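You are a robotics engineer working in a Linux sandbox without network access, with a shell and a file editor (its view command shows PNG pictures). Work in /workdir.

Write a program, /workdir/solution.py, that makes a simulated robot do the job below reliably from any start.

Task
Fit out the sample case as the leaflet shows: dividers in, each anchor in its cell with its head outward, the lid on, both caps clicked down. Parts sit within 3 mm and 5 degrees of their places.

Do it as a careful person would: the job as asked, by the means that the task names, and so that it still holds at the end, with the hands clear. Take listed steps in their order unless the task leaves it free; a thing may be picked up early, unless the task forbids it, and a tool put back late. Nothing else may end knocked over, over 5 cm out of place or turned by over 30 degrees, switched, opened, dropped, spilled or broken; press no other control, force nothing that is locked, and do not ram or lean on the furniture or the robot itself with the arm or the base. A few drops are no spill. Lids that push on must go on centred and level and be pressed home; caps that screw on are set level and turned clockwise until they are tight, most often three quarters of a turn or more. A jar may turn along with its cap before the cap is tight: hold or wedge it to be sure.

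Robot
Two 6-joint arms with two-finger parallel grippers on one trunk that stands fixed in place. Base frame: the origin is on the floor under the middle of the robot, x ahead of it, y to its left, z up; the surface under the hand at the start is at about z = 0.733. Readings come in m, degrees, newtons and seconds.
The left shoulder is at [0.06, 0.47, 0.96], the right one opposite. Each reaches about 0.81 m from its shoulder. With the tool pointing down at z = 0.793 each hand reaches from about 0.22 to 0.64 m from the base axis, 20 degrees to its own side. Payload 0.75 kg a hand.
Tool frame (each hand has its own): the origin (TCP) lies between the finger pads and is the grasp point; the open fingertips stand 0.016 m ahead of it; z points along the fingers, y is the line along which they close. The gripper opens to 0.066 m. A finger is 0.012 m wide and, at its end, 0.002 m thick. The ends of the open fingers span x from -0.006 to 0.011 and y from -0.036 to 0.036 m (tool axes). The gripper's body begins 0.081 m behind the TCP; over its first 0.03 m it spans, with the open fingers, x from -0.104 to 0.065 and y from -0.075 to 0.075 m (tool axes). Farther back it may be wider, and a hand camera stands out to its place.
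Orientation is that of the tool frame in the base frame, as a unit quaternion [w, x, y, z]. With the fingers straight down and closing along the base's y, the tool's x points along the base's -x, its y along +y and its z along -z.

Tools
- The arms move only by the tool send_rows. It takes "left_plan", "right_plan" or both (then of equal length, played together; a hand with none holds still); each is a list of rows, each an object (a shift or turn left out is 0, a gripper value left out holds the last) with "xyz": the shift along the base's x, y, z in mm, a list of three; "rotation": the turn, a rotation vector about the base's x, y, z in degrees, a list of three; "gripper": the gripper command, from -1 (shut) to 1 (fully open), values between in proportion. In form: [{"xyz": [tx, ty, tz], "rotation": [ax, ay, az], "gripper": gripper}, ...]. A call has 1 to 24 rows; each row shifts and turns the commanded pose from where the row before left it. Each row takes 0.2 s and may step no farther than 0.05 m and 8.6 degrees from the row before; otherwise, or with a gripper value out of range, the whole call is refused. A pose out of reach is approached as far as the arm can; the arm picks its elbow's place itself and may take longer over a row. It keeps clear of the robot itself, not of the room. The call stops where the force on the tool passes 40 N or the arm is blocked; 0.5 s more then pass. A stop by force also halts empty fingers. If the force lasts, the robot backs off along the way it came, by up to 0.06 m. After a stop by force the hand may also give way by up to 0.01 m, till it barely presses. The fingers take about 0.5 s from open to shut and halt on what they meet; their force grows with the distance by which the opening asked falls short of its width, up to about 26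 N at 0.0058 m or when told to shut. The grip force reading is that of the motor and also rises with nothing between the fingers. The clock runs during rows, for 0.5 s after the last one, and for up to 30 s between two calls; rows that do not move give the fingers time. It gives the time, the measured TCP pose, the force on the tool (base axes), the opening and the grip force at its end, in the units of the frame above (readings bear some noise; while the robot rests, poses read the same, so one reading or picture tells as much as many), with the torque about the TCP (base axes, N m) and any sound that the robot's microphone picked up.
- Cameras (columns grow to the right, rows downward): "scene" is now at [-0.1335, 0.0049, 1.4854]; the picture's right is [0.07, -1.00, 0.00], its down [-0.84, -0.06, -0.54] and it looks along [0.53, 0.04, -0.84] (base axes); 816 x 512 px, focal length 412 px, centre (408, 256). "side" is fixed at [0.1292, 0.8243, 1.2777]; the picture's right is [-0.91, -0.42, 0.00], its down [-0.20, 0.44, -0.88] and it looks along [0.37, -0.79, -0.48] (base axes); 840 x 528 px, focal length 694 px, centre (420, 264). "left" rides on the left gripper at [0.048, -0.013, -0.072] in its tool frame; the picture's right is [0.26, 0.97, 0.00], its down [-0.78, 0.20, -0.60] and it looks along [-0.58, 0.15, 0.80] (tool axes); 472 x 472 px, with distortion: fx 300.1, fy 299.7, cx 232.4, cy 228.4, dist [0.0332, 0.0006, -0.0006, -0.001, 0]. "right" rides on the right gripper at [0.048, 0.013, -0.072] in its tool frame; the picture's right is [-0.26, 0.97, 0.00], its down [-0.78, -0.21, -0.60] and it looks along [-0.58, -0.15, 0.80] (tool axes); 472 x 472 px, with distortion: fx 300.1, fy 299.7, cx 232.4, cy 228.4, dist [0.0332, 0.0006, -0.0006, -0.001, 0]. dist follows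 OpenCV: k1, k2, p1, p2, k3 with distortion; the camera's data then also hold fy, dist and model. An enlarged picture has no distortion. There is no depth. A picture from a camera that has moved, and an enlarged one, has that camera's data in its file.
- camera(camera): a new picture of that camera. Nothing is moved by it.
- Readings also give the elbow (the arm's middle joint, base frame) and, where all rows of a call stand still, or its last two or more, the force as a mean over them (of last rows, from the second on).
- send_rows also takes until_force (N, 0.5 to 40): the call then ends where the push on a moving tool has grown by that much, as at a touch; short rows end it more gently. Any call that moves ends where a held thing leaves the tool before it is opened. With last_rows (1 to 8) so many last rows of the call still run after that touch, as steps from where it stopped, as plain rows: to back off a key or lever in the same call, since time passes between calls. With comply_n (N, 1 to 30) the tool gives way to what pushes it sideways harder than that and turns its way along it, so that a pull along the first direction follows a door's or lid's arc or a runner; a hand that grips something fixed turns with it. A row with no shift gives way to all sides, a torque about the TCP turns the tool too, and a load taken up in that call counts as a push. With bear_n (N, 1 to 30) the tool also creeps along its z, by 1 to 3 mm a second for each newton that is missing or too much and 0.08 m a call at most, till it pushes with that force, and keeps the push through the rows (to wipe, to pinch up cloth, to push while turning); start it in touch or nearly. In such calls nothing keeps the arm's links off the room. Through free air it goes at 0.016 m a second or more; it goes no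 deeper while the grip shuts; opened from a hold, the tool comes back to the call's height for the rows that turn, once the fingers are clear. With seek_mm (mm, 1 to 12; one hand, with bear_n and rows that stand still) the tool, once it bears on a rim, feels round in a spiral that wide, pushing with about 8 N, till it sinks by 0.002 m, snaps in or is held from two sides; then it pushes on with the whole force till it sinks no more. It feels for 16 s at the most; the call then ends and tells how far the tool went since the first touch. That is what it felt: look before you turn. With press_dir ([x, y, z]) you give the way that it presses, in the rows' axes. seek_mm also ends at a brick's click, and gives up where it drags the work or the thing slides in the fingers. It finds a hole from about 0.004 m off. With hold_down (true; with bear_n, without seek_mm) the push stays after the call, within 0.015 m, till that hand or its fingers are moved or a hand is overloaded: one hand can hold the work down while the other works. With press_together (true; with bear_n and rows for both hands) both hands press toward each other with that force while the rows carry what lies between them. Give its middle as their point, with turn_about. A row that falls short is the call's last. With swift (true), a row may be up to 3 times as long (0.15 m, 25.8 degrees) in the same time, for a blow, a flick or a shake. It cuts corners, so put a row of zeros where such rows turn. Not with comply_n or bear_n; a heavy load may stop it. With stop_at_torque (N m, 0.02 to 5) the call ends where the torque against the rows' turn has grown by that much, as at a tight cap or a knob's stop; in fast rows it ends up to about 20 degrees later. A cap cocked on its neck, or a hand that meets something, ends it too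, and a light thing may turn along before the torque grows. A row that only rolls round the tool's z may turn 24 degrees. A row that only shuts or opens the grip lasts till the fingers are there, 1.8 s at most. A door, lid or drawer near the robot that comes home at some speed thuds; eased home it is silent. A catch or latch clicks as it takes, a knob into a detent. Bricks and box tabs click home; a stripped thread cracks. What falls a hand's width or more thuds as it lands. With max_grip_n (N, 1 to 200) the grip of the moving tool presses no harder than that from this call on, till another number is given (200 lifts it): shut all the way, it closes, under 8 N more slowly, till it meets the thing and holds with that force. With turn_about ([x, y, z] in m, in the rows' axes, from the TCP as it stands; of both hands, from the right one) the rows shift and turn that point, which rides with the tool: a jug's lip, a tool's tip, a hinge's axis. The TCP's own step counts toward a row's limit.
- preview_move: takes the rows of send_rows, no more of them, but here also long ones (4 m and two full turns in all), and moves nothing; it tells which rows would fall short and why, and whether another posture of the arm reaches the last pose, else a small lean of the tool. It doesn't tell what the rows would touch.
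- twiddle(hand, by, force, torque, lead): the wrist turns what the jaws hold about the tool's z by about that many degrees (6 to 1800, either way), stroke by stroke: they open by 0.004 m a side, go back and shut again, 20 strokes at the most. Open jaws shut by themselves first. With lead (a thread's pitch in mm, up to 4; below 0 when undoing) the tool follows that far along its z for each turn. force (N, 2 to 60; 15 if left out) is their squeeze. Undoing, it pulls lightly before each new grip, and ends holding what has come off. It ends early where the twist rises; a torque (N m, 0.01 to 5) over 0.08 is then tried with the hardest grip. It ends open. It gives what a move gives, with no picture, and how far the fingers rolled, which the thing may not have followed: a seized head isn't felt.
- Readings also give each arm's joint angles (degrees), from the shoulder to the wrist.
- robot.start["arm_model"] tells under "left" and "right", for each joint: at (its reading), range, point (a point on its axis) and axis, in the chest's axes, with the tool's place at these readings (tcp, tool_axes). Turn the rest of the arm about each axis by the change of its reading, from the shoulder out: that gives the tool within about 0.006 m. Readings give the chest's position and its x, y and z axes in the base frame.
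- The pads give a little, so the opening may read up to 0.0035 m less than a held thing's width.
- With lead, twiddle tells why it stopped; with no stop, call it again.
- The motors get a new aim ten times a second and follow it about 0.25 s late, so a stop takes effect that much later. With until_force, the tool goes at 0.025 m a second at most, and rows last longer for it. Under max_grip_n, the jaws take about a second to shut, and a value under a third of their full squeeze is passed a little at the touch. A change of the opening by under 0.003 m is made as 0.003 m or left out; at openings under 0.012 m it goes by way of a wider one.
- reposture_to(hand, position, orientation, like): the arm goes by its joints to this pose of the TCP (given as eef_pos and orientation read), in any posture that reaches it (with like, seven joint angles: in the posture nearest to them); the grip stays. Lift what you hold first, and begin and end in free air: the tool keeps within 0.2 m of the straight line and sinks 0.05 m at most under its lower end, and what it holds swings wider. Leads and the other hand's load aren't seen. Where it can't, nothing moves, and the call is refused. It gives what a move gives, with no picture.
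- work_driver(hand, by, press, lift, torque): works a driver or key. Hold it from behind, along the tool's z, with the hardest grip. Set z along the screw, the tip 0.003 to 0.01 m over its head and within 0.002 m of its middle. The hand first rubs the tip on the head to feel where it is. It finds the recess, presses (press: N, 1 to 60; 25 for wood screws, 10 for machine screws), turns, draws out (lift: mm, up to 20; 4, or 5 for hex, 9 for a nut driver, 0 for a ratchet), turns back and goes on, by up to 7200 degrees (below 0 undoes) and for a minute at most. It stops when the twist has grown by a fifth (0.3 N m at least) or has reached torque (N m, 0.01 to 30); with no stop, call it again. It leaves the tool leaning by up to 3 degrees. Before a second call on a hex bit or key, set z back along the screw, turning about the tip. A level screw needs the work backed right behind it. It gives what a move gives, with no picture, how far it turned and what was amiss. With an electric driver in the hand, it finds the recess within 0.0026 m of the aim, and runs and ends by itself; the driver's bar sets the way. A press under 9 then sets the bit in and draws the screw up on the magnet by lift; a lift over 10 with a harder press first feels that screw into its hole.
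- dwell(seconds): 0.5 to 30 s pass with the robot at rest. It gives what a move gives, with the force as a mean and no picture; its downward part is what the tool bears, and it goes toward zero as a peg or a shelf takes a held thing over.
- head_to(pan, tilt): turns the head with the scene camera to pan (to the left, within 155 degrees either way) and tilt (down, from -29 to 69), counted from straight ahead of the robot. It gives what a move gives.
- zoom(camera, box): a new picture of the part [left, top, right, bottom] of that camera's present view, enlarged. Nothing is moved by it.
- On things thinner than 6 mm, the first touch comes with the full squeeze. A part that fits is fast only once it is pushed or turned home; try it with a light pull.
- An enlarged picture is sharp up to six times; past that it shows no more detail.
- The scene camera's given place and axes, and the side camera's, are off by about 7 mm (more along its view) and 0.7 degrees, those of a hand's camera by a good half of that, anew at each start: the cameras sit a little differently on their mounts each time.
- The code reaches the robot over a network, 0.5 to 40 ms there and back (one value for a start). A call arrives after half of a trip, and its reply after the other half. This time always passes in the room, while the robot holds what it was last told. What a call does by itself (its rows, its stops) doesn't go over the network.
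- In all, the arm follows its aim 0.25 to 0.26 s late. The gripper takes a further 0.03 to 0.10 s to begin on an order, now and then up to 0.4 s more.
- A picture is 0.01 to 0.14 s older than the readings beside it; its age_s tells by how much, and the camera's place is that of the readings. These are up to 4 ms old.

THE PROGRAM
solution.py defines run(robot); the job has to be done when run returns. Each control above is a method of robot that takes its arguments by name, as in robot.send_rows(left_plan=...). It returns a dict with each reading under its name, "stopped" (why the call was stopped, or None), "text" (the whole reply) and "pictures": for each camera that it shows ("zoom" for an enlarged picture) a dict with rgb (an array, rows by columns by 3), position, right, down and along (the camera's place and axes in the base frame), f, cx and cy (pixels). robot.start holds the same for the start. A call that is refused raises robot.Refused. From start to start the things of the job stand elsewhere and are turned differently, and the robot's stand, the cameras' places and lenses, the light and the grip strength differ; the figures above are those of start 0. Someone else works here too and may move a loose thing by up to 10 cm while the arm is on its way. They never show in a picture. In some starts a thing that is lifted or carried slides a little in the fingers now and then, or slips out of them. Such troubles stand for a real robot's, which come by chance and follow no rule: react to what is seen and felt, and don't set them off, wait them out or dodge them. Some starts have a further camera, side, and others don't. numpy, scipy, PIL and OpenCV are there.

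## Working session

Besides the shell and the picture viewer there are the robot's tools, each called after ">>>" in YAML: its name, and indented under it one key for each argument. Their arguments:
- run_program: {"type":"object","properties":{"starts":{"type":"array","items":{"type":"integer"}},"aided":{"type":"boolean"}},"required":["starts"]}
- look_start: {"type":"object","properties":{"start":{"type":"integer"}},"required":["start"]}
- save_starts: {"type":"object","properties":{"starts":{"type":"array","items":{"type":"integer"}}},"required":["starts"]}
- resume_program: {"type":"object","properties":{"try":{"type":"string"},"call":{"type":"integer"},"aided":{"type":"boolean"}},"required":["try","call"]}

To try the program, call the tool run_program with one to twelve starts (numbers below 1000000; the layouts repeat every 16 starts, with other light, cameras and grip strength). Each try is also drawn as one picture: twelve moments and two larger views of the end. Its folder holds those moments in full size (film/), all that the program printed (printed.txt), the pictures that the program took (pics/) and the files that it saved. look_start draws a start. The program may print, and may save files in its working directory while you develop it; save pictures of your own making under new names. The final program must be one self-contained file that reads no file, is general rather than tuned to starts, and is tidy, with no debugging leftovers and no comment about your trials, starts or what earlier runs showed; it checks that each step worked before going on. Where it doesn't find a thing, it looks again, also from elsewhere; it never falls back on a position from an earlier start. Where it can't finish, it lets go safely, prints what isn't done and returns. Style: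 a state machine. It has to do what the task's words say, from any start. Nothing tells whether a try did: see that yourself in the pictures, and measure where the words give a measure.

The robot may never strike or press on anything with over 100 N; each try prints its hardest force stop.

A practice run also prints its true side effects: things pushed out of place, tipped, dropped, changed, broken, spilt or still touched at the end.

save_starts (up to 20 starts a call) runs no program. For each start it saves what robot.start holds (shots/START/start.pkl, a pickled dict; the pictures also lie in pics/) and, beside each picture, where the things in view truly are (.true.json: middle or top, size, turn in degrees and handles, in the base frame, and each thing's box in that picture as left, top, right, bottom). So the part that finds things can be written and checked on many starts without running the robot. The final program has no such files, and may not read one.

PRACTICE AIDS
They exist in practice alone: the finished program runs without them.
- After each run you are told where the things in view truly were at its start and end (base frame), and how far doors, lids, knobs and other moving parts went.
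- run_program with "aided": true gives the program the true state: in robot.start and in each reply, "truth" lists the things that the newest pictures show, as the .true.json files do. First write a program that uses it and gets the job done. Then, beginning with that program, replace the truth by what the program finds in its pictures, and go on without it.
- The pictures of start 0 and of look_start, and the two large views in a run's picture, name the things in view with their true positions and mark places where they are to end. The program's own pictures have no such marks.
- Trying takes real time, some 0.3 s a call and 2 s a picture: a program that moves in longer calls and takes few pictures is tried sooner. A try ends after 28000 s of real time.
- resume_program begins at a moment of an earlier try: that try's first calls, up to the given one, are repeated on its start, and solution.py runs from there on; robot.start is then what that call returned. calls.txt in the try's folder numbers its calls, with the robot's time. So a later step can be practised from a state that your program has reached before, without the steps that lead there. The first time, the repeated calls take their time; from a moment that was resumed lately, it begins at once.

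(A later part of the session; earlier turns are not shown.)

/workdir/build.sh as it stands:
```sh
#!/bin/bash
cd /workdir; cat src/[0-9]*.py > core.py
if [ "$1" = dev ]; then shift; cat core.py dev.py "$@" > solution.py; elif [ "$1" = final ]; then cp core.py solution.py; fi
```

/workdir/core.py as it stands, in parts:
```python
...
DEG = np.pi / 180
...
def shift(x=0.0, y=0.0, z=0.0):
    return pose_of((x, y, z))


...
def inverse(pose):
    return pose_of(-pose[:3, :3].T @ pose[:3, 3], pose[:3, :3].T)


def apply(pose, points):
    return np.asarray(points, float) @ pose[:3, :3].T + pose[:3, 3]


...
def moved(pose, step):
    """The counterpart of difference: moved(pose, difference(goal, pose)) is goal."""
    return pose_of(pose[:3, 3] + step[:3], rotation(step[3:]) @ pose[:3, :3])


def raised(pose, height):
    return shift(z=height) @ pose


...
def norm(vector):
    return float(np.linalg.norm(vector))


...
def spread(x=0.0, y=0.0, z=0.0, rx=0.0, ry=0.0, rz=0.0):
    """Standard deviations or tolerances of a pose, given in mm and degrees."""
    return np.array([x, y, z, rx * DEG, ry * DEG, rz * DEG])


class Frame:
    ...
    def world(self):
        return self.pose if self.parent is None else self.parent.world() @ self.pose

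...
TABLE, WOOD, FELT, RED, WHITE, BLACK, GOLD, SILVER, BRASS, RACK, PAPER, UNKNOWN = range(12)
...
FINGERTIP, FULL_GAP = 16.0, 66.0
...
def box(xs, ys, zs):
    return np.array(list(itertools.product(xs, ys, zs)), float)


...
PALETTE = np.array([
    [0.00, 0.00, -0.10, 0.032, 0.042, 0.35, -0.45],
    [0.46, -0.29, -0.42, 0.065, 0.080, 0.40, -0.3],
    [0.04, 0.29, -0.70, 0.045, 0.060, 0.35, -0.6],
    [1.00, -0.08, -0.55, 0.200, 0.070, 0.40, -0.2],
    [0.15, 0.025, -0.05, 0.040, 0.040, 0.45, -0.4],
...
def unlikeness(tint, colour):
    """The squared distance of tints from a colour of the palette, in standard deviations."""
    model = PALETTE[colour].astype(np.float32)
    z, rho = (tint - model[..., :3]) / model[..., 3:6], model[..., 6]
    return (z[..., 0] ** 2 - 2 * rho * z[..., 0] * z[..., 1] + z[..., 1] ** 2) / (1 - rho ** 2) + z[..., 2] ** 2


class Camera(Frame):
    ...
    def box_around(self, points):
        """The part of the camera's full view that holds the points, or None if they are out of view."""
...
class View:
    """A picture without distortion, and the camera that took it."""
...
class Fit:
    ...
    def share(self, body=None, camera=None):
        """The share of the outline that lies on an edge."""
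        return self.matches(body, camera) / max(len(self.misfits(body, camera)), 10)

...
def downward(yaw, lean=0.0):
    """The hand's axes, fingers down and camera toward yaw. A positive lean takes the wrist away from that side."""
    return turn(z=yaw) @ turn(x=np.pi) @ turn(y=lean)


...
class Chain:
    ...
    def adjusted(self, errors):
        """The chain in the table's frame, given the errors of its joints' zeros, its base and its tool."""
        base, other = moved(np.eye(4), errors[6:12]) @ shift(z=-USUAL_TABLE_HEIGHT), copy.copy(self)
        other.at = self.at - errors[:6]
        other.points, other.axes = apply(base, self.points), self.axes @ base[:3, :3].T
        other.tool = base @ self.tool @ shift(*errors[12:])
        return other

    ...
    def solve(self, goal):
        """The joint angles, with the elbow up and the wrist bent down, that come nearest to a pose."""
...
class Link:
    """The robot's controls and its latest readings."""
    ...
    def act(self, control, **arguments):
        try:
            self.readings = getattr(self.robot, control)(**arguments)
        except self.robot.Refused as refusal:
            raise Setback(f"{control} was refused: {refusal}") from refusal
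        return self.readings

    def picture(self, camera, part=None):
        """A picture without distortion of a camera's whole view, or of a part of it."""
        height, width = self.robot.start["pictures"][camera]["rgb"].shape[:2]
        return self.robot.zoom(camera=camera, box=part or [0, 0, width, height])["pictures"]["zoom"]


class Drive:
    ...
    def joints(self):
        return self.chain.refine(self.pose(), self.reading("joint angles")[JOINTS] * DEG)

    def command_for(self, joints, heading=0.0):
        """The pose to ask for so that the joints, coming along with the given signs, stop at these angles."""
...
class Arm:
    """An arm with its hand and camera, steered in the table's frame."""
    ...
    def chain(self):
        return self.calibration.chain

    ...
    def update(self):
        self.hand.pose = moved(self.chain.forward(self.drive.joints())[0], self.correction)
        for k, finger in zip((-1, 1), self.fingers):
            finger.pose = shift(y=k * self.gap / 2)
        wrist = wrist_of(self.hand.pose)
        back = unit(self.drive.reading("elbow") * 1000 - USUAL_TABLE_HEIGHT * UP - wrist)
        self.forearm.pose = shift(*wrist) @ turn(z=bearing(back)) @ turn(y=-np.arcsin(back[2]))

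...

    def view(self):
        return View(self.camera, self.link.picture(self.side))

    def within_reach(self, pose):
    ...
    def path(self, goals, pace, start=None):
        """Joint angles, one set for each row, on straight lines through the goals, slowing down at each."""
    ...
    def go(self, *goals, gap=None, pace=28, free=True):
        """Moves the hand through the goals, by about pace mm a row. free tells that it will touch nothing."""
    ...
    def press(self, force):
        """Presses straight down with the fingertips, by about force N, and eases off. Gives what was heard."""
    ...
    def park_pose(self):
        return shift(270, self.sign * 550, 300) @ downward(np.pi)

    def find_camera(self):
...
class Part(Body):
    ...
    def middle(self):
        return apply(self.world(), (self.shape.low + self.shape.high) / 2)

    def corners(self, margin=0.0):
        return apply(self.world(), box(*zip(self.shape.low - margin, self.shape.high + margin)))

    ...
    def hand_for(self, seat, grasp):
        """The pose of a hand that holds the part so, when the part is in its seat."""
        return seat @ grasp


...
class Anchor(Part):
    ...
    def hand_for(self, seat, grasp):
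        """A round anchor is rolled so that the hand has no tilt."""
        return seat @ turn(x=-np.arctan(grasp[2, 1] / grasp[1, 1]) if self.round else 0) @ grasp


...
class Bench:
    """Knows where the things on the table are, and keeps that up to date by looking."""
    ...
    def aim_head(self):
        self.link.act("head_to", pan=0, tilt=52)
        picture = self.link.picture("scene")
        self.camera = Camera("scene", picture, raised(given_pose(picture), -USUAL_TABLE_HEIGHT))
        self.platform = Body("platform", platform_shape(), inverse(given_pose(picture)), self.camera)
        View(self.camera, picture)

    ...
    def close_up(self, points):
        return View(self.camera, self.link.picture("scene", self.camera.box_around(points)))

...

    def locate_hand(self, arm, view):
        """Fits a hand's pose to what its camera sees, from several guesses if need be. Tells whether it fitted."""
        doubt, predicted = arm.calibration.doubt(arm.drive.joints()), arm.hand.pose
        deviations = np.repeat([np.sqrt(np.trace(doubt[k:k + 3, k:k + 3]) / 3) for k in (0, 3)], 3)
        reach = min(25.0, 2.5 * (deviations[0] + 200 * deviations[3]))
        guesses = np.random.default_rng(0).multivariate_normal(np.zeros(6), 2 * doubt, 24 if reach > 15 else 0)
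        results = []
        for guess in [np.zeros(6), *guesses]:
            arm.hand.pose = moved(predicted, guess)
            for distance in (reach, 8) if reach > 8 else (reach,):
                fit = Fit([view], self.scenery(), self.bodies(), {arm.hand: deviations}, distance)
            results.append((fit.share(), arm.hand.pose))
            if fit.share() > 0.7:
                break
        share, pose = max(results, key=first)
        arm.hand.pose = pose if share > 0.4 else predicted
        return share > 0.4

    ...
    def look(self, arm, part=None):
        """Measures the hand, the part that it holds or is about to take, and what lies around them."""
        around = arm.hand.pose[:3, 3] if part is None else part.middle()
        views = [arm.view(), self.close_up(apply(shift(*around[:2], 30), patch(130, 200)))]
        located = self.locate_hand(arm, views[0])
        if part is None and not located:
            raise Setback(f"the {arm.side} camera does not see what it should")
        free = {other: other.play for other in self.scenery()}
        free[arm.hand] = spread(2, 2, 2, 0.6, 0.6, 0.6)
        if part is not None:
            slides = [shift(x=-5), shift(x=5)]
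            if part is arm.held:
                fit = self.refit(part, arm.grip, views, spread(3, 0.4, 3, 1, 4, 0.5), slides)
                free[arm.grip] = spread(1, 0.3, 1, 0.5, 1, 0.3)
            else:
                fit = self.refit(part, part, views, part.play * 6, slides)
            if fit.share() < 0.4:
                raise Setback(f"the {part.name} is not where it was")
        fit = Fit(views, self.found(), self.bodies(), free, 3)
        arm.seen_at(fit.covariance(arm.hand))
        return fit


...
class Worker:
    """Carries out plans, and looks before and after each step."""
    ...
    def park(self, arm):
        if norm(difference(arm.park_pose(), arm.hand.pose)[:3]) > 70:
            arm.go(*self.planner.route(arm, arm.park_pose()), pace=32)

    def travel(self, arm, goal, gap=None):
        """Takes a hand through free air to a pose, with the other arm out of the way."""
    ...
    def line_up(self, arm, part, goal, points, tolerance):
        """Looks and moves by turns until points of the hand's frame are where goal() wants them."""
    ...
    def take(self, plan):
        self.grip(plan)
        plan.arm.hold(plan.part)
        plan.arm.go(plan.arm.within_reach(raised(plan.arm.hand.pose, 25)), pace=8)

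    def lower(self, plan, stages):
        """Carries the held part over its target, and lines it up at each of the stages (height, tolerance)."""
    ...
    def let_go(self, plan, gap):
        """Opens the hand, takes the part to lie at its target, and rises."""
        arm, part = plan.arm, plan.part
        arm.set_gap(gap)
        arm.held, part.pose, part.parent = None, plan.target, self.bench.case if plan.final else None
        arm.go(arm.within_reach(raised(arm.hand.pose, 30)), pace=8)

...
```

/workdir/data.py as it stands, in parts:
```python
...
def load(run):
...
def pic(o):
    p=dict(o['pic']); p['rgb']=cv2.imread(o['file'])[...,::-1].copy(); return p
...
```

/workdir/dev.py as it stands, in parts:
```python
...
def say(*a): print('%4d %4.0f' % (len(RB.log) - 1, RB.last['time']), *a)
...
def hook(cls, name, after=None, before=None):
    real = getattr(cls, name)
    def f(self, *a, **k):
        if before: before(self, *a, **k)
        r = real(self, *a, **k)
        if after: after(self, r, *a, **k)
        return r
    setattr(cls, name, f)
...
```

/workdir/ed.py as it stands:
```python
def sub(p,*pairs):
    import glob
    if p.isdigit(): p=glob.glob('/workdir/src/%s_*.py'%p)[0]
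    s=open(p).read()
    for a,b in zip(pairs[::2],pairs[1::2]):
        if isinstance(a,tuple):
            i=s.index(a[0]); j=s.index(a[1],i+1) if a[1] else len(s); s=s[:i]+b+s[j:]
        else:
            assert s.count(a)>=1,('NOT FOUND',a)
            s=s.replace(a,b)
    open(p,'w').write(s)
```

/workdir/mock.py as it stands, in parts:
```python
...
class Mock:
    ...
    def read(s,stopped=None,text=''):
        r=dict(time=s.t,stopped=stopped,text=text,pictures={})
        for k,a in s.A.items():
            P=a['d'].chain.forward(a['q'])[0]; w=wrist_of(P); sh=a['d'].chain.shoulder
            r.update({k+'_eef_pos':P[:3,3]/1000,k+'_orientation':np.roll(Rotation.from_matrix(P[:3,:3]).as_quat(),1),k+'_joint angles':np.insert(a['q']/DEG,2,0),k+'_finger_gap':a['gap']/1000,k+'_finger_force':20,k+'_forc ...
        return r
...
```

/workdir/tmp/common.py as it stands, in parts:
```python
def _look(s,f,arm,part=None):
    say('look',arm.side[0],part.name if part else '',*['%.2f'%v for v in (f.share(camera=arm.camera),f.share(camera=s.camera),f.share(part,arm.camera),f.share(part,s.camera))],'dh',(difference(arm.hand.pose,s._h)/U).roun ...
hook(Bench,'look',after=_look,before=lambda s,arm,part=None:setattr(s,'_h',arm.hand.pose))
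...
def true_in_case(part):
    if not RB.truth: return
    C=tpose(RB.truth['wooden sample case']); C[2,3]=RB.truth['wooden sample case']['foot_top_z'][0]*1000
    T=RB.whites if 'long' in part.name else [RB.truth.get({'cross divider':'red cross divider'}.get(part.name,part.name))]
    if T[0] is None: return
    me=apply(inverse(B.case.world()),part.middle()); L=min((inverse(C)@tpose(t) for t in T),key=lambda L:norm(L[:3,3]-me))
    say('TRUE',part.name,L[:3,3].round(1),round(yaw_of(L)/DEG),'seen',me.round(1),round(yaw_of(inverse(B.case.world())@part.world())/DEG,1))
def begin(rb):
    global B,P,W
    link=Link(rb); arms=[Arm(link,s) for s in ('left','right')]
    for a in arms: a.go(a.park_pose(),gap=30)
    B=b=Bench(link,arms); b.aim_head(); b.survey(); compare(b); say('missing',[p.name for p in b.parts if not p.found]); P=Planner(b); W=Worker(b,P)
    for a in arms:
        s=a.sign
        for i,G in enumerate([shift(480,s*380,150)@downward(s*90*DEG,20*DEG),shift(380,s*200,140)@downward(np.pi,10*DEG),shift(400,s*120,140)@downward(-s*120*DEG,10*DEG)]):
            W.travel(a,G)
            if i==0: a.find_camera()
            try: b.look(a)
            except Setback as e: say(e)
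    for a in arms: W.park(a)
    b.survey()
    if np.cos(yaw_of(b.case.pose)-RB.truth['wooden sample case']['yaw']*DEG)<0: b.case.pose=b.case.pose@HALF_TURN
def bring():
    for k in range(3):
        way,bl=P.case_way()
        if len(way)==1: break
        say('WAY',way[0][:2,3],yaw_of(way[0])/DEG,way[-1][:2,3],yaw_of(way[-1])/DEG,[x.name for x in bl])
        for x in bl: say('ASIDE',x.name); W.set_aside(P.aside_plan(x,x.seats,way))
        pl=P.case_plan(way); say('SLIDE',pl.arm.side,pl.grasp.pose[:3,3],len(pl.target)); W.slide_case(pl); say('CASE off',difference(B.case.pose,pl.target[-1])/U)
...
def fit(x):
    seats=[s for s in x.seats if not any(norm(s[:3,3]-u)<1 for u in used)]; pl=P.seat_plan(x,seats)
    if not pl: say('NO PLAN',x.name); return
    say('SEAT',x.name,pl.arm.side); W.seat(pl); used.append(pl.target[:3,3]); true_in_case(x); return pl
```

```bash
cd /workdir && cat > tmp/e4.py <<'EOF'
import sys; sys.path.insert(0,'.')
from ed import sub
sub('30','''EDGE_MARGIN = 3''','''# In the case's narrow cells there is deep shade, and the metals mirror the wood.
CELL_PALETTE = PALETTE.copy()
CELL_PALETTE[[FELT, WHITE, GOLD, SILVER]] = [
    [0.14, 0.16, -1.80, 0.070, 0.080, 0.45, -0.6],
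    [0.19, 0.03, -0.60, 0.050, 0.040, 0.30, -0.4],
    [0.62, -0.55, -0.45, 0.090, 0.120, 0.35, -0.7],
    [0.30, -0.10, -0.20, 0.110, 0.120, 0.35, -0.85],
]
EDGE_MARGIN = 3''','''def unlikeness(tint, colour):''','''def unlikeness(tint, colour, palette=PALETTE):''','model = PALETTE[colour]','model = palette[colour]',
'''        as_inside, as_outside = unlikeness(tint, self.inside[:, None]), unlikeness(tint, self.outside[:, None])
''','''        as_inside, as_outside = (np.minimum(unlikeness(tint, colour), unlikeness(tint, colour, CELL_PALETTE) + 2)
                                 for colour in (self.inside[:, None], self.outside[:, None]))
''')
EOF
python3 tmp/e4.py
cat >> dev.py <<'EOF'
def frames_of(b):
    F = {p.name: p for p in b.parts}; F['scene'] = b.camera; F['platform'] = b.platform
    for a in b.arms: F.update({a.side + k: getattr(a, k) for k in ('hand', 'forearm', 'camera', 'grip')}); F.update({a.side + 'f%d' % i: f for i, f in enumerate(a.fingers)})
    return F
def snap(b, *what):
    F = frames_of(b); N = {id(f): n for n, f in F.items()}
    RB.log[-1][2].setdefault('snap', []).append(dict(what=what, frames={n: (f.pose, N.get(id(f.parent)), getattr(f, 'found', None), getattr(f, 'table_tint', None)) for n, f in F.items()},
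        arms={a.side: (a.calibration.errors, a.calibration.covariance, a.correction, N.get(id(a.held))) for a in b.arms}, table=b.table))
hook(Bench, 'look', before=lambda s, arm, part=None, *a, **k: snap(s, 'look', arm.side, part and part.name, a, k))
EOF
cat > replay.py <<'EOF'
"""Replay(run).at(i): bench as it was before the look whose last picture is log entry i"""
from core import *; import core, data, pickle, copy
exec(open('/workdir/dev.py').read().split('def tpose')[0]); exec('def frames_of' + open('/workdir/dev.py').read().split('def frames_of')[1].split('def snap')[0])
class Replay:
    class Refused(Exception): pass
    def __init__(s, run):
        s.log, P = data.load(run); s.P = {o['i']: o for o in P}; s.start = dict(s.log[0][2]); s.start['pictures'] = {c: dict(p, rgb=np.zeros(p['shape'])) for c, p in s.start['pictures'].items()}
        s.snaps = {i: o['snap'][-1] for i, (n, k, o) in enumerate(s.log) if 'snap' in o}; s.i = 0
        s.link = Link(s); s.b = b = Bench(s.link, [Arm(s.link, k) for k in ('left', 'right')]); b.aim_head()
    def head_to(s, **k): return s.start
    def zoom(s, camera, box):
        s.i = min(i for i in s.P if i > s.i and s.P[i]['cam'] == camera); return dict(pictures={'zoom': data.pic(s.P[s.i])})
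    def at(s, i):
        s.i = i = max(k for k in s.snaps if k < i); S = s.snaps[i]; F = frames_of(s.b); s.link.readings = s.P[min(k for k in s.P if k > i)]['last']
        for n, (pose, par, found, tint) in S['frames'].items(): F[n].pose, F[n].parent, F[n].found, F[n].table_tint = pose, F.get(par), found, tint
        for a in s.b.arms:
            c = a.calibration; c.errors, c.covariance, a.correction, h = S['arms'][a.side]; a.held = F.get(h); c.chain = c.given.adjusted(c.errors); c.sightings = []
        s.b.table = S['table']; w = S['what']; s.what = w
        if w[0] == 'look': s.arm, s.part = s.b.arms[w[1] == 'right'], F.get(w[2])
        return s.b
    def look(s, i): s.at(i); return s.b.look(s.arm, s.part, *s.what[3], **s.what[4])
EOF
cat > tmp/m2.py <<'EOF'

def step(arm,goal):
    d=arm.drive; q=arm.chain.solve(moved(goal,-arm.correction)); h=np.sign(q-d.joints())
    for C in (d.command_for(d.joints(),h),d.command_for(q,h)):
        arm.link.act('reposture_to',hand=arm.side,position=(C[:3,3]/1000).tolist(),orientation=np.roll(Rotation.from_matrix(C[:3,:3]).as_quat(),1).tolist()); d.command=C; arm.update()
def seat(self,plan):
    arm,part=plan.arm,plan.part; self.take(plan); h0=part.stages[0][0]
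    above=lambda h:raised(part.hand_for(B.case.world()@plan.target,inverse(part.world())@arm.hand.pose),h)
    ends=lambda:apply(inverse(arm.hand.pose)@part.world(),part.ends())
    def off(): return (apply(inverse(B.case.world())@part.world(),part.ends())-apply(plan.target,part.ends())).round(1).ravel()
    self.lower(plan,[(h0+.5,(1.5,2.5))])
    if isinstance(part,Anchor):
        k=B.anchors.index(part)
        for h in (12,8,4,0) if k%5<2 else ():
            arm.go(above(h),pace=4,free=False); B.look(arm,part); say('X depth',h,off())
        if k%5<2: arm.go(raised(arm.hand.pose,4),pace=4,free=False)
        else: self.line_up(arm,part,lambda:above(11),ends,(.9,1.2))
        B.look(arm,part); say('X before',off()); true_in_case(part)
        self.let_go(plan,arm.gap+3.2)
    else:
        for k in range(10):
            say('X hover',off())
            try:
                if k%2: step(arm,above(h0-1.5)); step(arm,above(h0-8.5))
                else: arm.go(above(h0-1.5),above(h0-8.5),pace=2.5,free=False)
            except Setback as e: say('X',e)
            B.look(arm,part); ok=off()[2::3].max()<h0-6; say('X','rep' if k%2 else 'rows','IN' if ok else 'CAUGHT',off())
            if ok and k>=3: break
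            arm.go(raised(arm.hand.pose,10),pace=4,free=False)
            self.line_up(arm,part,lambda:above(h0+.5),ends,(1.5,2.5))
        arm.go(above(-1),pace=4,free=False); B.look(arm,part); say('X home',off())
        for f in (5,) if not isinstance(part,Cap) else (6,12,18,24,30):
            arm.press(f); B.look(arm,part); say('X pressed',f,off())
        self.let_go(plan,arm.gap+part.slack)
    try: B.look(arm,part)
    except Setback as e: say('X',e)
Worker.seat=seat
def main(rb):
    begin(rb); bring()
    for x in B.dividers+B.anchors+[B.lid]+B.caps: fit(x)
    for a in B.arms: W.park(a)
    B.close_up(B.case.corners(10))
EOF
./build.sh dev tmp/common.py tmp/m2.py; cat > tmp/h1.py <<'EOF'
solution.Arm.press=lambda s,f:None
def _r(**k): raise m.Refused('mock')
m.reposture_to=_r
solution.bring=lambda:None
m.b.case.pose=shift(-130,20,0)@m.b.case.pose
EOF
export OMP_NUM_THREADS=1; timeout 70 python3 -u mock.py 3 tmp/h1.py > tmp/mock3.txt; grep -v '  go\|look\|gap' tmp/mock3.txt | cut -c1-150 | head -20
```

```text
  24    8 vs truth: mm [0.3 0.9 0.  0.2 0.1 0.4 1.  0.2 0.  0.1] deg [0. 0. 0. 0. 0. 0. 0. 0. 0. 0.]
  24    8 missing ['second cap']
  60   56 SEAT cross divider right
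  77   76 X hover [-0.1 -0.3 34.3 -0.5 -0.3 32.6]
  80   78 X rows CAUGHT [-0.1  0.6 25.8  1.   0.6 27.5]
  89   83 X hover [-0.   0.7 33.2  0.7  0.7 36.4]
  89   83 X reposture_to was refused: mock
  91   83 X rep CAUGHT [-0.   0.8 33.   0.9  0.7 36.6]
  97   86 X hover [-0.1  0.5 33.2  0.3  0.5 35.7]
 100   88 X rows IN [ 0.1 -0.9 25.  -0.9 -0.9 21.3]
 103   90 X hover [-0.1  0.3 34.5  0.4  0.3 35.8]
 103   90 X reposture_to was refused: mock
 105   90 X rep CAUGHT [-0.1  0.2 34.5  0.1  0.2 35.2]
 114   94 X hover [-0.1  0.6 33.   0.8  0.5 36.4]
 117   96 X rows IN [ 0.1 -0.8 24.7 -0.9 -0.8 21.7]
 120   99 X home [ 0.1 -0.  -0.5 -0.1 -0.  -1. ]
 122   99 X pressed 5 [ 0.2  0.1 -0.6 -0.2  0.1 -0.6]
 126  102 TRUE cross divider [-0.  -0.  20.5] 90 seen [-0.   0.1 20.5] 90.0
 126  102 SEAT long divider 1 right
 144  128 X hover [ 0.1  0.2 34.2  0.1  0.2 34. ]
```

```bash
cd /workdir && sed 's/  */ /g' tmp/mock3.txt | awk '$1>=66 && $1<=104' | cut -c1-170
```

```text
 66 66 go [ 322. -378. 40.] miss [ 0. -0. 0. -0. -0. 0.]
 68 66 look r cross divider 1.00 1.00 1.00 0.98 dh [ 0.1 -0. -0. -0. -0. -0. ]
 69 67 gap 0 -> 2.5 20
 70 69 go [ 322. -378. 65.] miss [-0.2 -0.1 -0.1 -0. 0. -0. ]
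 71 70 go [ 322. -378. 96.] miss [-0.1 -0.1 -0. -0. 0. -0. ]
 72 75 go [391. -11. 79.] miss [0.1 0.1 0. 0. 0. 0. ]
 74 75 look r cross divider 1.00 1.00 1.00 1.00 dh [-0.9 -0.3 0.2 0. 0. 0. ] grip [ 0.5 -0.1 -0.8 0.3 0.9 0.1]
 75 76 go [391. -11. 70.] miss [ 0. 0. -0. -0. 0. 0.]
 77 76 look r cross divider 0.99 1.00 0.99 1.00 dh [ 0.1 0.3 -0.1 -0.1 0.1 0.1] grip [ 0.2 -0.2 -0.4 0.1 0.5 0.1]
 77 76 X hover [-0.1 -0.3 34.3 -0.5 -0.3 32.6]
 78 78 go [391. -11. 62.] miss [ 0. 0. 0. 0. 0. -0.]
 80 78 look r cross divider 1.00 1.00 1.00 1.00 dh [-0.2 -0.3 0.2 0. -0.1 -0.2] grip [ 0.8 0.1 -1.8 0.4 1. 0.2]
 80 78 X rows CAUGHT [-0.1 0.6 25.8 1. 0.6 27.5]
 81 80 go [391. -12. 72.] miss [-0. -0. -0. -0. 0. 0.]
 83 80 look r cross divider 1.00 1.00 1.00 1.00 dh [ 0. -0.1 -0.1 0.1 -0.1 0.1] grip [ 0.5 -0.1 -0.7 0.2 1.1 0.2]
 84 81 go [391. -11. 70.] miss [ 0. 0. -0. -0. 0. 0.]
 86 81 look r cross divider 0.99 1.00 0.99 1.00 dh [ 0.2 0.4 -0.1 -0.1 0.1 0.1] grip [-0.2 -0.3 0.4 -0.1 -0.3 -0. ]
 87 83 go [391. -12. 71.] miss [ 0. -0. 0. 0. 0. 0.]
 89 83 look r cross divider 1.00 1.00 1.00 1.00 dh [-0.1 -0.3 0. 0.1 -0.1 -0.1] grip [ 0.3 -0.2 -0.3 0.1 0.6 0.1]
 89 83 X hover [-0. 0.7 33.2 0.7 0.7 36.4]
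 89 83 X reposture_to was refused: mock
 91 83 look r cross divider 1.00 1.00 1.00 1.00 dh [-0. -0.1 0. 0. -0. -0. ] grip [ 0.3 -0.2 -0.3 0.1 0.7 0.1]
 91 83 X rep CAUGHT [-0. 0.8 33. 0.9 0.7 36.6]
 92 84 go [391. -12. 81.] miss [-0. -0. -0. -0. 0. -0.]
 94 84 look r cross divider 0.99 1.00 0.98 1.00 dh [ 0.1 0.2 -0. -0.1 0. 0. ] grip [ 0.1 -0.2 -0. 0. 0.2 0. ]
 95 86 go [391. -11. 71.] miss [ 0. 0. -0. -0. 0. 0.]
 97 86 look r cross divider 1.00 1.00 1.00 1.00 dh [-0.1 -0.1 -0. 0.1 0. -0. ] grip [ 0.4 -0.1 -0.5 0.2 1. 0.2]
 97 86 X hover [-0.1 0.5 33.2 0.3 0.5 35.7]
 98 88 go [391. -11. 62.] miss [ 0. 0. 0. 0. -0. 0.]
 100 88 look r cross divider 1.00 1.00 1.00 1.00 dh [ 0.3 0.2 -0.1 -0. 0. 0.1] grip [-0.4 -0.5 1.3 -0.2 -0.1 -0.1]
 100 88 X rows IN [ 0.1 -0.9 25. -0.9 -0.9 21.3]
 101 90 go [391. -11. 72.] miss [-0. -0. -0. -0. 0. 0.]
 103 90 look r cross divider 1.00 1.00 1.00 1.00 dh [-0.3 -0.4 0.1 0.1 -0. -0.2] grip [ 0.6 -0.1 -0.6 0.3 1.4 0.3]
 103 90 X hover [-0.1 0.3 34.5 0.4 0.3 35.8]
 103 90 X reposture_to was refused: mock
```

```bash
cd /workdir && cat > tmp/e5.py <<'EOF'
import sys; sys.path.insert(0,'.')
from ed import sub
sub('60','''    def view(self):
        return View(self.camera, self.link.picture(self.side))
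''','''    def view(self, points=None):
        """The whole view of the hand's camera, or a close-up of some points."""
        return View(self.camera, self.link.picture(self.side, None if points is None else self.camera.box_around(points)))
''','''        return shift(270, self.sign * 550, 300) @ downward(np.pi)
''','''        """Out of the way, with the camera looking across the table between the open fingers."""
        return shift(290, self.sign * 520, 300) @ downward(self.sign * 108 * DEG)
''')
sub('88','pace=32)','gap=FULL_GAP, pace=32)')
sub('80','''    def locate_hand(self, arm, view):
        """Fits a hand's pose to what its camera sees, from several guesses if need be. Tells whether it fitted."""''','''    def locate_hand(self, arm, view, depth=200):
        """Fits a hand's pose to what its camera sees at about that depth. Tells whether it fitted."""''','200 * deviations[3]','depth * deviations[3]','24 if reach > 15 else 0','24 if deviations[0] > 4 else 0',
'''        free[arm.hand] = spread(2, 2, 2, 0.6, 0.6, 0.6)
''','''        free[arm.hand] = spread(2, 2, 2, 0.6, 0.6, 0.6)
        if part is not None and norm(around - self.case.middle()) < 180:
            other = self.arms[arm is self.arms[0]]
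            view = other.view(apply(self.case.world(), box((-125, 125), (-100, 100), (0, 70))))
            if self.locate_hand(other, view, 600):
                views.append(view)
                free[other.hand] = free[arm.hand]
''')
sub('tmp/common.py','gap=30)','gap=66)','W.travel(a,G)','W.travel(a,G,30)','''for v in (f.share(camera=arm.camera),f.share(camera=s.camera),f.share(part,arm.camera),f.share(part,s.camera))''','''for v in [f.share(p,c) for p in (None,part) for c in (arm.camera,s.camera,s.arms[arm is s.arms[0]].camera)]''')
EOF
python3 tmp/e5.py; ./build.sh dev tmp/common.py tmp/m2.py; export OMP_NUM_THREADS=1; timeout 60 python3 -u mock.py 3 tmp/h1.py > tmp/mock3.txt; sed 's/  */ /g' tmp/mock3.txt | awk '$1>=70 && $1<=110' | grep -v ' go' | cut -c1-170; f=$(ls tmp/mock3/o008*|head -1); cp $f tmp/a.jpg
```

```text
 70 71 gap 0 -> 2.5 20
 76 79 look r cross divider 0.99 1.00 1.00 0.98 1.00 0.99 dh [-0.8 -0.3 0.2 0. 0.1 0. ] grip [-0. -0.3 0. 0. 0. 0. ]
 80 81 look r cross divider 1.00 1.00 0.99 1.00 1.00 0.98 dh [-0.1 0.2 0.1 -0.1 -0.1 0.1] grip [-0. -0.2 -0. -0. -0.1 -0. ]
 80 81 X hover [-0.1 -0.2 34. -0.5 -0.2 34.2]
 84 83 look r cross divider 1.00 1.00 0.99 1.00 1.00 0.98 dh [-0. -0. -0.1 0. 0.1 0. ] grip [ 0. -0.2 -0.1 0. 0. 0. ]
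 84 83 X rows IN [-0. 0.1 25. 0. 0.1 25. ]
 88 84 look r cross divider 0.99 1.00 0.99 0.98 1.00 0.98 dh [ 0.1 -0.2 0. 0. 0. -0.1] grip [-0. -0.3 -0. 0. 0. 0. ]
 88 84 X hover [ 0. 0.1 35. 0.3 0.1 34.8]
 88 84 X reposture_to was refused: mock
 91 84 look r cross divider 0.99 1.00 0.99 0.98 1.00 0.98 dh [ 0. -0. -0. 0. 0. -0.] grip [-0. -0.3 0. 0. 0. 0. ]
 91 84 X rep CAUGHT [ 0. 0.1 35. 0.4 0.1 34.7]
 95 86 look r cross divider 1.00 1.00 0.99 1.00 1.00 0.99 dh [-0. 0. -0. -0. -0. 0.] grip [-0. -0.3 -0. -0. 0. 0. ]
 99 88 look r cross divider 0.99 1.00 0.99 0.98 1.00 0.98 dh [ 0. 0.1 0. -0. 0. -0. ] grip [-0. -0.2 -0. 0. 0. 0. ]
 99 88 X hover [-0. 0.1 34. -0. 0.1 34. ]
 103 90 look r cross divider 0.98 1.00 0.99 0.98 1.00 0.97 dh [-0. 0.1 0.1 -0.1 -0.1 0. ] grip [-0. -0.2 -0. 0. 0. -0. ]
 103 90 X rows IN [-0. 0. 25.1 -0.2 0. 25.1]
 107 91 look r cross divider 0.99 1.00 0.99 0.98 1.00 0.98 dh [ 0. -0.3 -0.1 0.1 0.1 -0.1] grip [-0. -0.2 -0. 0. 0.1 0. ]
 107 91 X hover [ 0.1 0. 35. 0.2 0. 34.8]
 107 91 X reposture_to was refused: mock
 110 91 look r cross divider 0.99 1.00 0.99 0.98 1.00 0.98 dh [ 0. -0. -0. 0. 0. -0.] grip [-0. -0.3 -0. 0. 0.1 0. ]
 110 91 X rep CAUGHT [ 0.1 0.1 35. 0.3 0.1 34.8]
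```

View /workdir/tmp/a.jpg

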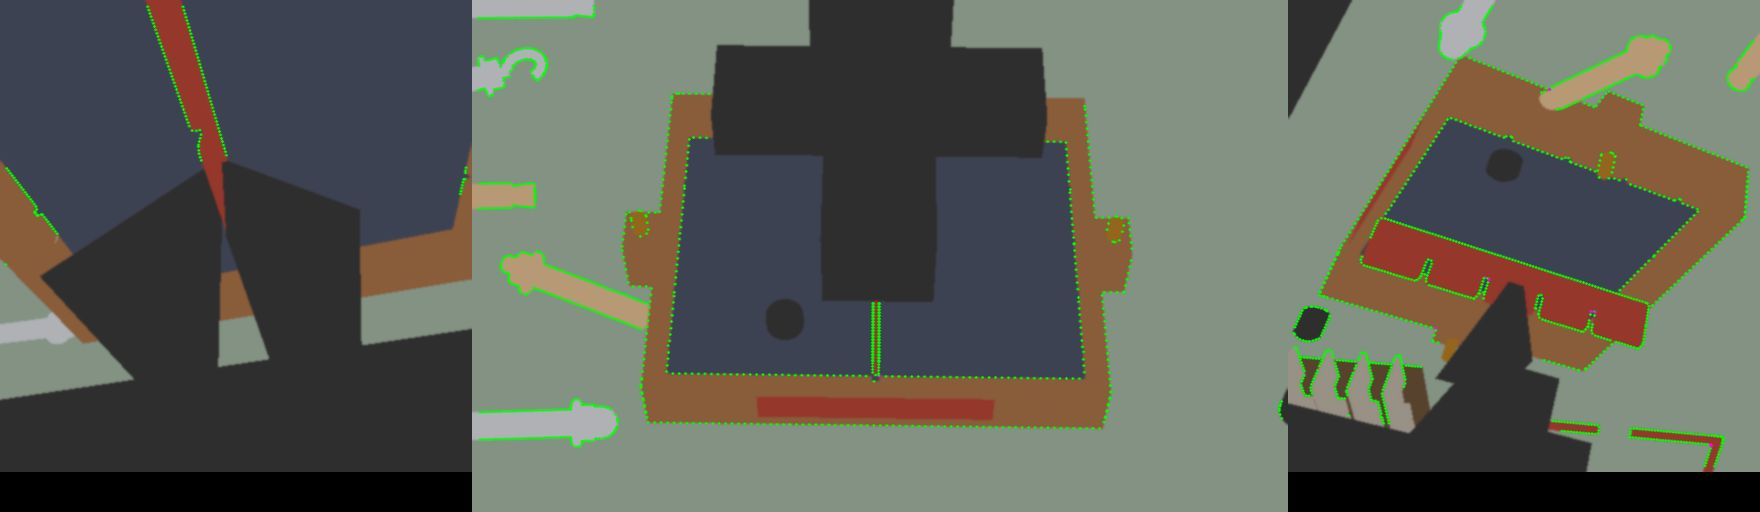

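>>> run_program:
  starts: [3,1,5,6]
  aided: true

```text
start 3: the program ran to its end; ended at 387 s after 367 calls; force stops 0; side effects: sc spine is still touched; picture: runs/019_start3/film.png
truly, at the start (base frame, m): wooden sample case middle [0.529, -0.036, 0.762], turned -91.0 degrees; red cross divider middle [0.327, -0.387, 0.76], turned -67.0 degrees; white long divider middle [0.351, -0.377, 0.76], turned -67.0 degrees; white long divider middle [0.375, -0.366, 0.76], turned -67.0 degrees; white long divider middle [0.399, -0.356, 0.76], turned -67.0 degrees; white long divider middle [0.423, -0.346, 0.76], turned -67.0 degrees; gold countersunk anchor middle [0.501, 0.344, 0.746], turned 91.0 degrees; gold stud anchor middle [0.378, 0.142, 0.747], turned 68.0 degrees; gold dome anchor middle [0.646, 0.213, 0.747], turned -100.0 degrees; gold hook anchor middle [0.442, 0.227, 0.748], turned 95.0 degrees; gold eye anchor middle [0.323, 0.352, 0.748], turned 92.0 degrees; silver countersunk anchor middle [0.374, 0.327, 0.746], turned -79.0 degrees; silver stud anchor middle [0.59, 0.207, 0.747], turned 94.0 degrees; silver dome anchor middle [0.297, 0.166, 0.747], turned -90.0 degrees; silver hook anchor middle [0.529, 0.227, 0.748], turned -76.0 degrees; silver eye anchor middle [0.433, 0.346, 0.748], turned 102.0 degrees
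truly, at the end (base frame, m): wooden sample case middle [0.399, 0.032, 0.762], turned -77.0 degrees; red cross divider middle [0.356, 0.026, 0.781], turned -1.0 degrees; white long divider middle [0.352, -0.376, 0.76], turned -67.0 degrees; white long divider middle [0.376, -0.366, 0.76], turned -67.0 degrees; white long divider middle [0.4, -0.356, 0.76], turned -67.0 degrees; white long divider middle [0.424, -0.346, 0.76], turned -67.0 degrees; gold countersunk anchor middle [0.501, 0.344, 0.746], turned 91.0 degrees; gold stud anchor middle [0.342, 0.245, 0.747], turned 158.0 degrees; gold dome anchor middle [0.646, 0.213, 0.747], turned -100.0 degrees; gold hook anchor middle [0.442, 0.227, 0.748], turned 95.0 degrees; gold eye anchor middle [0.323, 0.352, 0.748], turned 92.0 degrees; silver countersunk anchor middle [0.374, 0.327, 0.746], turned -79.0 degrees; silver stud anchor middle [0.59, 0.207, 0.747], turned 94.0 degrees; silver dome anchor middle [0.361, 0.443, 0.747], turned 180.0 degrees; silver hook anchor middle [0.529, 0.227, 0.748], turned -76.0 degrees; silver eye anchor middle [0.433, 0.346, 0.748], turned 102.0 degrees

start 1: the program ran to its end; ended at 361 s after 283 calls; force stops 0; side effects: sc spine is still touched; picture: runs/019_start1/film.png
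truly, at the start (base frame, m): wooden sample case middle [0.553, 0.057, 0.75], turned -91.0 degrees; red cross divider middle [0.339, -0.237, 0.748], turned -105.0 degrees; white long divider middle [0.365, -0.244, 0.748], turned -105.0 degrees; white long divider middle [0.39, -0.251, 0.748], turned -105.0 degrees; white long divider middle [0.415, -0.258, 0.748], turned -105.0 degrees; white long divider middle [0.44, -0.264, 0.748], turned -105.0 degrees; gold countersunk anchor middle [0.544, 0.451, 0.734], turned 94.0 degrees; gold stud anchor middle [0.404, 0.188, 0.735], turned 90.0 degrees; gold dome anchor middle [0.692, 0.425, 0.735], turned -109.0 degrees; gold hook anchor middle [0.481, 0.267, 0.736], turned 96.0 degrees; gold eye anchor middle [0.342, 0.422, 0.736], turned 122.0 degrees; silver countersunk anchor middle [0.422, 0.405, 0.734], turned -94.0 degrees; silver stud anchor middle [0.638, 0.288, 0.735], turned 106.0 degrees; silver dome anchor middle [0.341, 0.236, 0.735], turned -73.0 degrees; silver hook anchor middle [0.572, 0.309, 0.736], turned -93.0 degrees; silver eye anchor middle [0.486, 0.453, 0.736], turned 106.0 degrees
truly, at the end (base frame, m): wooden sample case middle [0.346, 0.03, 0.75], turned -90.0 degrees; red cross divider middle [0.346, 0.03, 0.746], turned -180.0 degrees; white long divider middle [0.365, -0.244, 0.748], turned -105.0 degrees; white long divider middle [0.39, -0.251, 0.748], turned -105.0 degrees; white long divider middle [0.415, -0.258, 0.748], turned -105.0 degrees; white long divider middle [0.441, -0.264, 0.748], turned -105.0 degrees; gold countersunk anchor middle [0.544, 0.451, 0.734], turned 94.0 degrees; gold stud anchor middle [0.4, 0.286, 0.735], turned 121.0 degrees; gold dome anchor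 middle [0.692, 0.425, 0.735], turned -109.0 degrees; gold hook anchor middle [0.481, 0.267, 0.736], turned 96.0 degrees; gold eye anchor middle [0.342, 0.422, 0.736], turned 122.0 degrees; silver countersunk anchor middle [0.422, 0.405, 0.734], turned -94.0 degrees; silver stud anchor middle [0.638, 0.288, 0.735], turned 106.0 degrees; silver dome anchor middle [0.341, 0.236, 0.735], turned -73.0 degrees; silver hook anchor middle [0.572, 0.309, 0.736], turned -93.0 degrees; silver eye anchor middle [0.486, 0.453, 0.736], turned 106.0 degrees

start 5: the program ran to its end; ended at 344 s after 297 calls; force stops 0; side effects: sc spine is still touched; picture: runs/019_start5/film.png
truly, at the start (base frame, m): wooden sample case middle [0.495, 0.01, 0.753], turned -89.0 degrees; red cross divider middle [0.309, -0.305, 0.752], turned -87.0 degrees; white long divider middle [0.335, -0.304, 0.752], turned -87.0 degrees; white long divider middle [0.361, -0.303, 0.752], turned -87.0 degrees; white long divider middle [0.387, -0.301, 0.752], turned -87.0 degrees; white long divider middle [0.413, -0.3, 0.752], turned -87.0 degrees; gold countersunk anchor middle [0.537, 0.35, 0.738], turned 99.0 degrees; gold stud anchor middle [0.402, 0.216, 0.738], turned 81.0 degrees; gold dome anchor middle [0.587, 0.365, 0.738], turned -90.0 degrees; gold hook anchor middle [0.475, 0.229, 0.739], turned 89.0 degrees; gold eye anchor middle [0.33, 0.405, 0.739], turned 89.0 degrees; silver countersunk anchor middle [0.419, 0.413, 0.738], turned -92.0 degrees; silver stud anchor middle [0.581, 0.219, 0.738], turned 98.0 degrees; silver dome anchor middle [0.347, 0.147, 0.738], turned -87.0 degrees; silver hook anchor middle [0.527, 0.234, 0.739], turned -90.0 degrees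; silver eye anchor middle [0.47, 0.364, 0.739], turned 87.0 degrees
truly, at the end (base frame, m): wooden sample case middle [0.352, 0.046, 0.753], turned -87.0 degrees; red cross divider middle [0.352, 0.046, 0.752], turned 3.0 degrees; white long divider middle [0.336, -0.304, 0.752], turned -87.0 degrees; white long divider middle [0.361, -0.303, 0.752], turned -87.0 degrees; white long divider middle [0.387, -0.301, 0.752], turned -87.0 degrees; white long divider middle [0.413, -0.3, 0.752], turned -87.0 degrees; gold countersunk anchor middle [0.537, 0.35, 0.738], turned 99.0 degrees; gold stud anchor middle [0.383, 0.262, 0.738], turned 141.0 degrees; gold dome anchor middle [0.587, 0.365, 0.738], turned -90.0 degrees; gold hook anchor middle [0.475, 0.229, 0.739], turned 89.0 degrees; gold eye anchor middle [0.33, 0.405, 0.739], turned 89.0 degrees; silver countersunk anchor middle [0.419, 0.413, 0.738], turned -92.0 degrees; silver stud anchor middle [0.581, 0.219, 0.738], turned 98.0 degrees; silver dome anchor middle [0.292, 0.282, 0.738], turned -86.0 degrees; silver hook anchor middle [0.527, 0.234, 0.739], turned -90.0 degrees; silver eye anchor middle [0.47, 0.364, 0.739], turned 87.0 degrees

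start 6: the program ran to its end; ended at 312 s after 240 calls; force stops 0; side effects: sc spine is still touched; picture: runs/019_start6/film.png
truly, at the start (base frame, m): wooden sample case middle [0.491, 0.087, 0.747], turned -74.0 degrees; red cross divider middle [0.297, -0.243, 0.745], turned -86.0 degrees; white long divider middle [0.323, -0.242, 0.745], turned -86.0 degrees; white long divider middle [0.349, -0.24, 0.745], turned -86.0 degrees; white long divider middle [0.375, -0.238, 0.745], turned -86.0 degrees; white long divider middle [0.401, -0.236, 0.745], turned -86.0 degrees; gold countersunk anchor middle [0.452, 0.466, 0.731], turned 100.0 degrees; gold stud anchor middle [0.341, 0.303, 0.732], turned 68.0 degrees; gold dome anchor middle [0.58, 0.409, 0.732], turned -84.0 degrees; gold hook anchor middle [0.411, 0.308, 0.733], turned 97.0 degrees; gold eye anchor middle [0.249, 0.415, 0.733], turned 99.0 degrees; silver countersunk anchor middle [0.319, 0.457, 0.731], turned -82.0 degrees; silver stud anchor middle [0.539, 0.31, 0.732], turned 95.0 degrees; silver dome anchor middle [0.267, 0.291, 0.732], turned -87.0 degrees; silver hook anchor middle [0.468, 0.338, 0.733], turned -75.0 degrees; silver eye anchor middle [0.376, 0.429, 0.733], turned 88.0 degrees
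truly, at the end (base frame, m): wooden sample case middle [0.364, 0.034, 0.747], turned -82.0 degrees; red cross divider middle [0.364, 0.034, 0.744], turned -172.0 degrees; white long divider middle [0.324, -0.241, 0.745], turned -86.0 degrees; white long divider middle [0.35, -0.24, 0.745], turned -86.0 degrees; white long divider middle [0.375, -0.238, 0.745], turned -86.0 degrees; white long divider middle [0.401, -0.236, 0.745], turned -86.0 degrees; gold countersunk anchor middle [0.452, 0.466, 0.731], turned 100.0 degrees; gold stud anchor middle [0.341, 0.303, 0.732], turned 68.0 degrees; gold dome anchor middle [0.58, 0.409, 0.732], turned -84.0 degrees; gold hook anchor middle [0.411, 0.308, 0.733], turned 98.0 degrees; gold eye anchor middle [0.249, 0.415, 0.733], turned 99.0 degrees; silver countersunk anchor middle [0.319, 0.457, 0.731], turned -82.0 degrees; silver stud anchor middle [0.539, 0.31, 0.732], turned 95.0 degrees; silver dome anchor middle [0.267, 0.291, 0.732], turned -87.0 degrees; silver hook anchor middle [0.468, 0.338, 0.733], turned -75.0 degrees; silver eye anchor middle [0.376, 0.429, 0.733], turned 88.0 degrees
```

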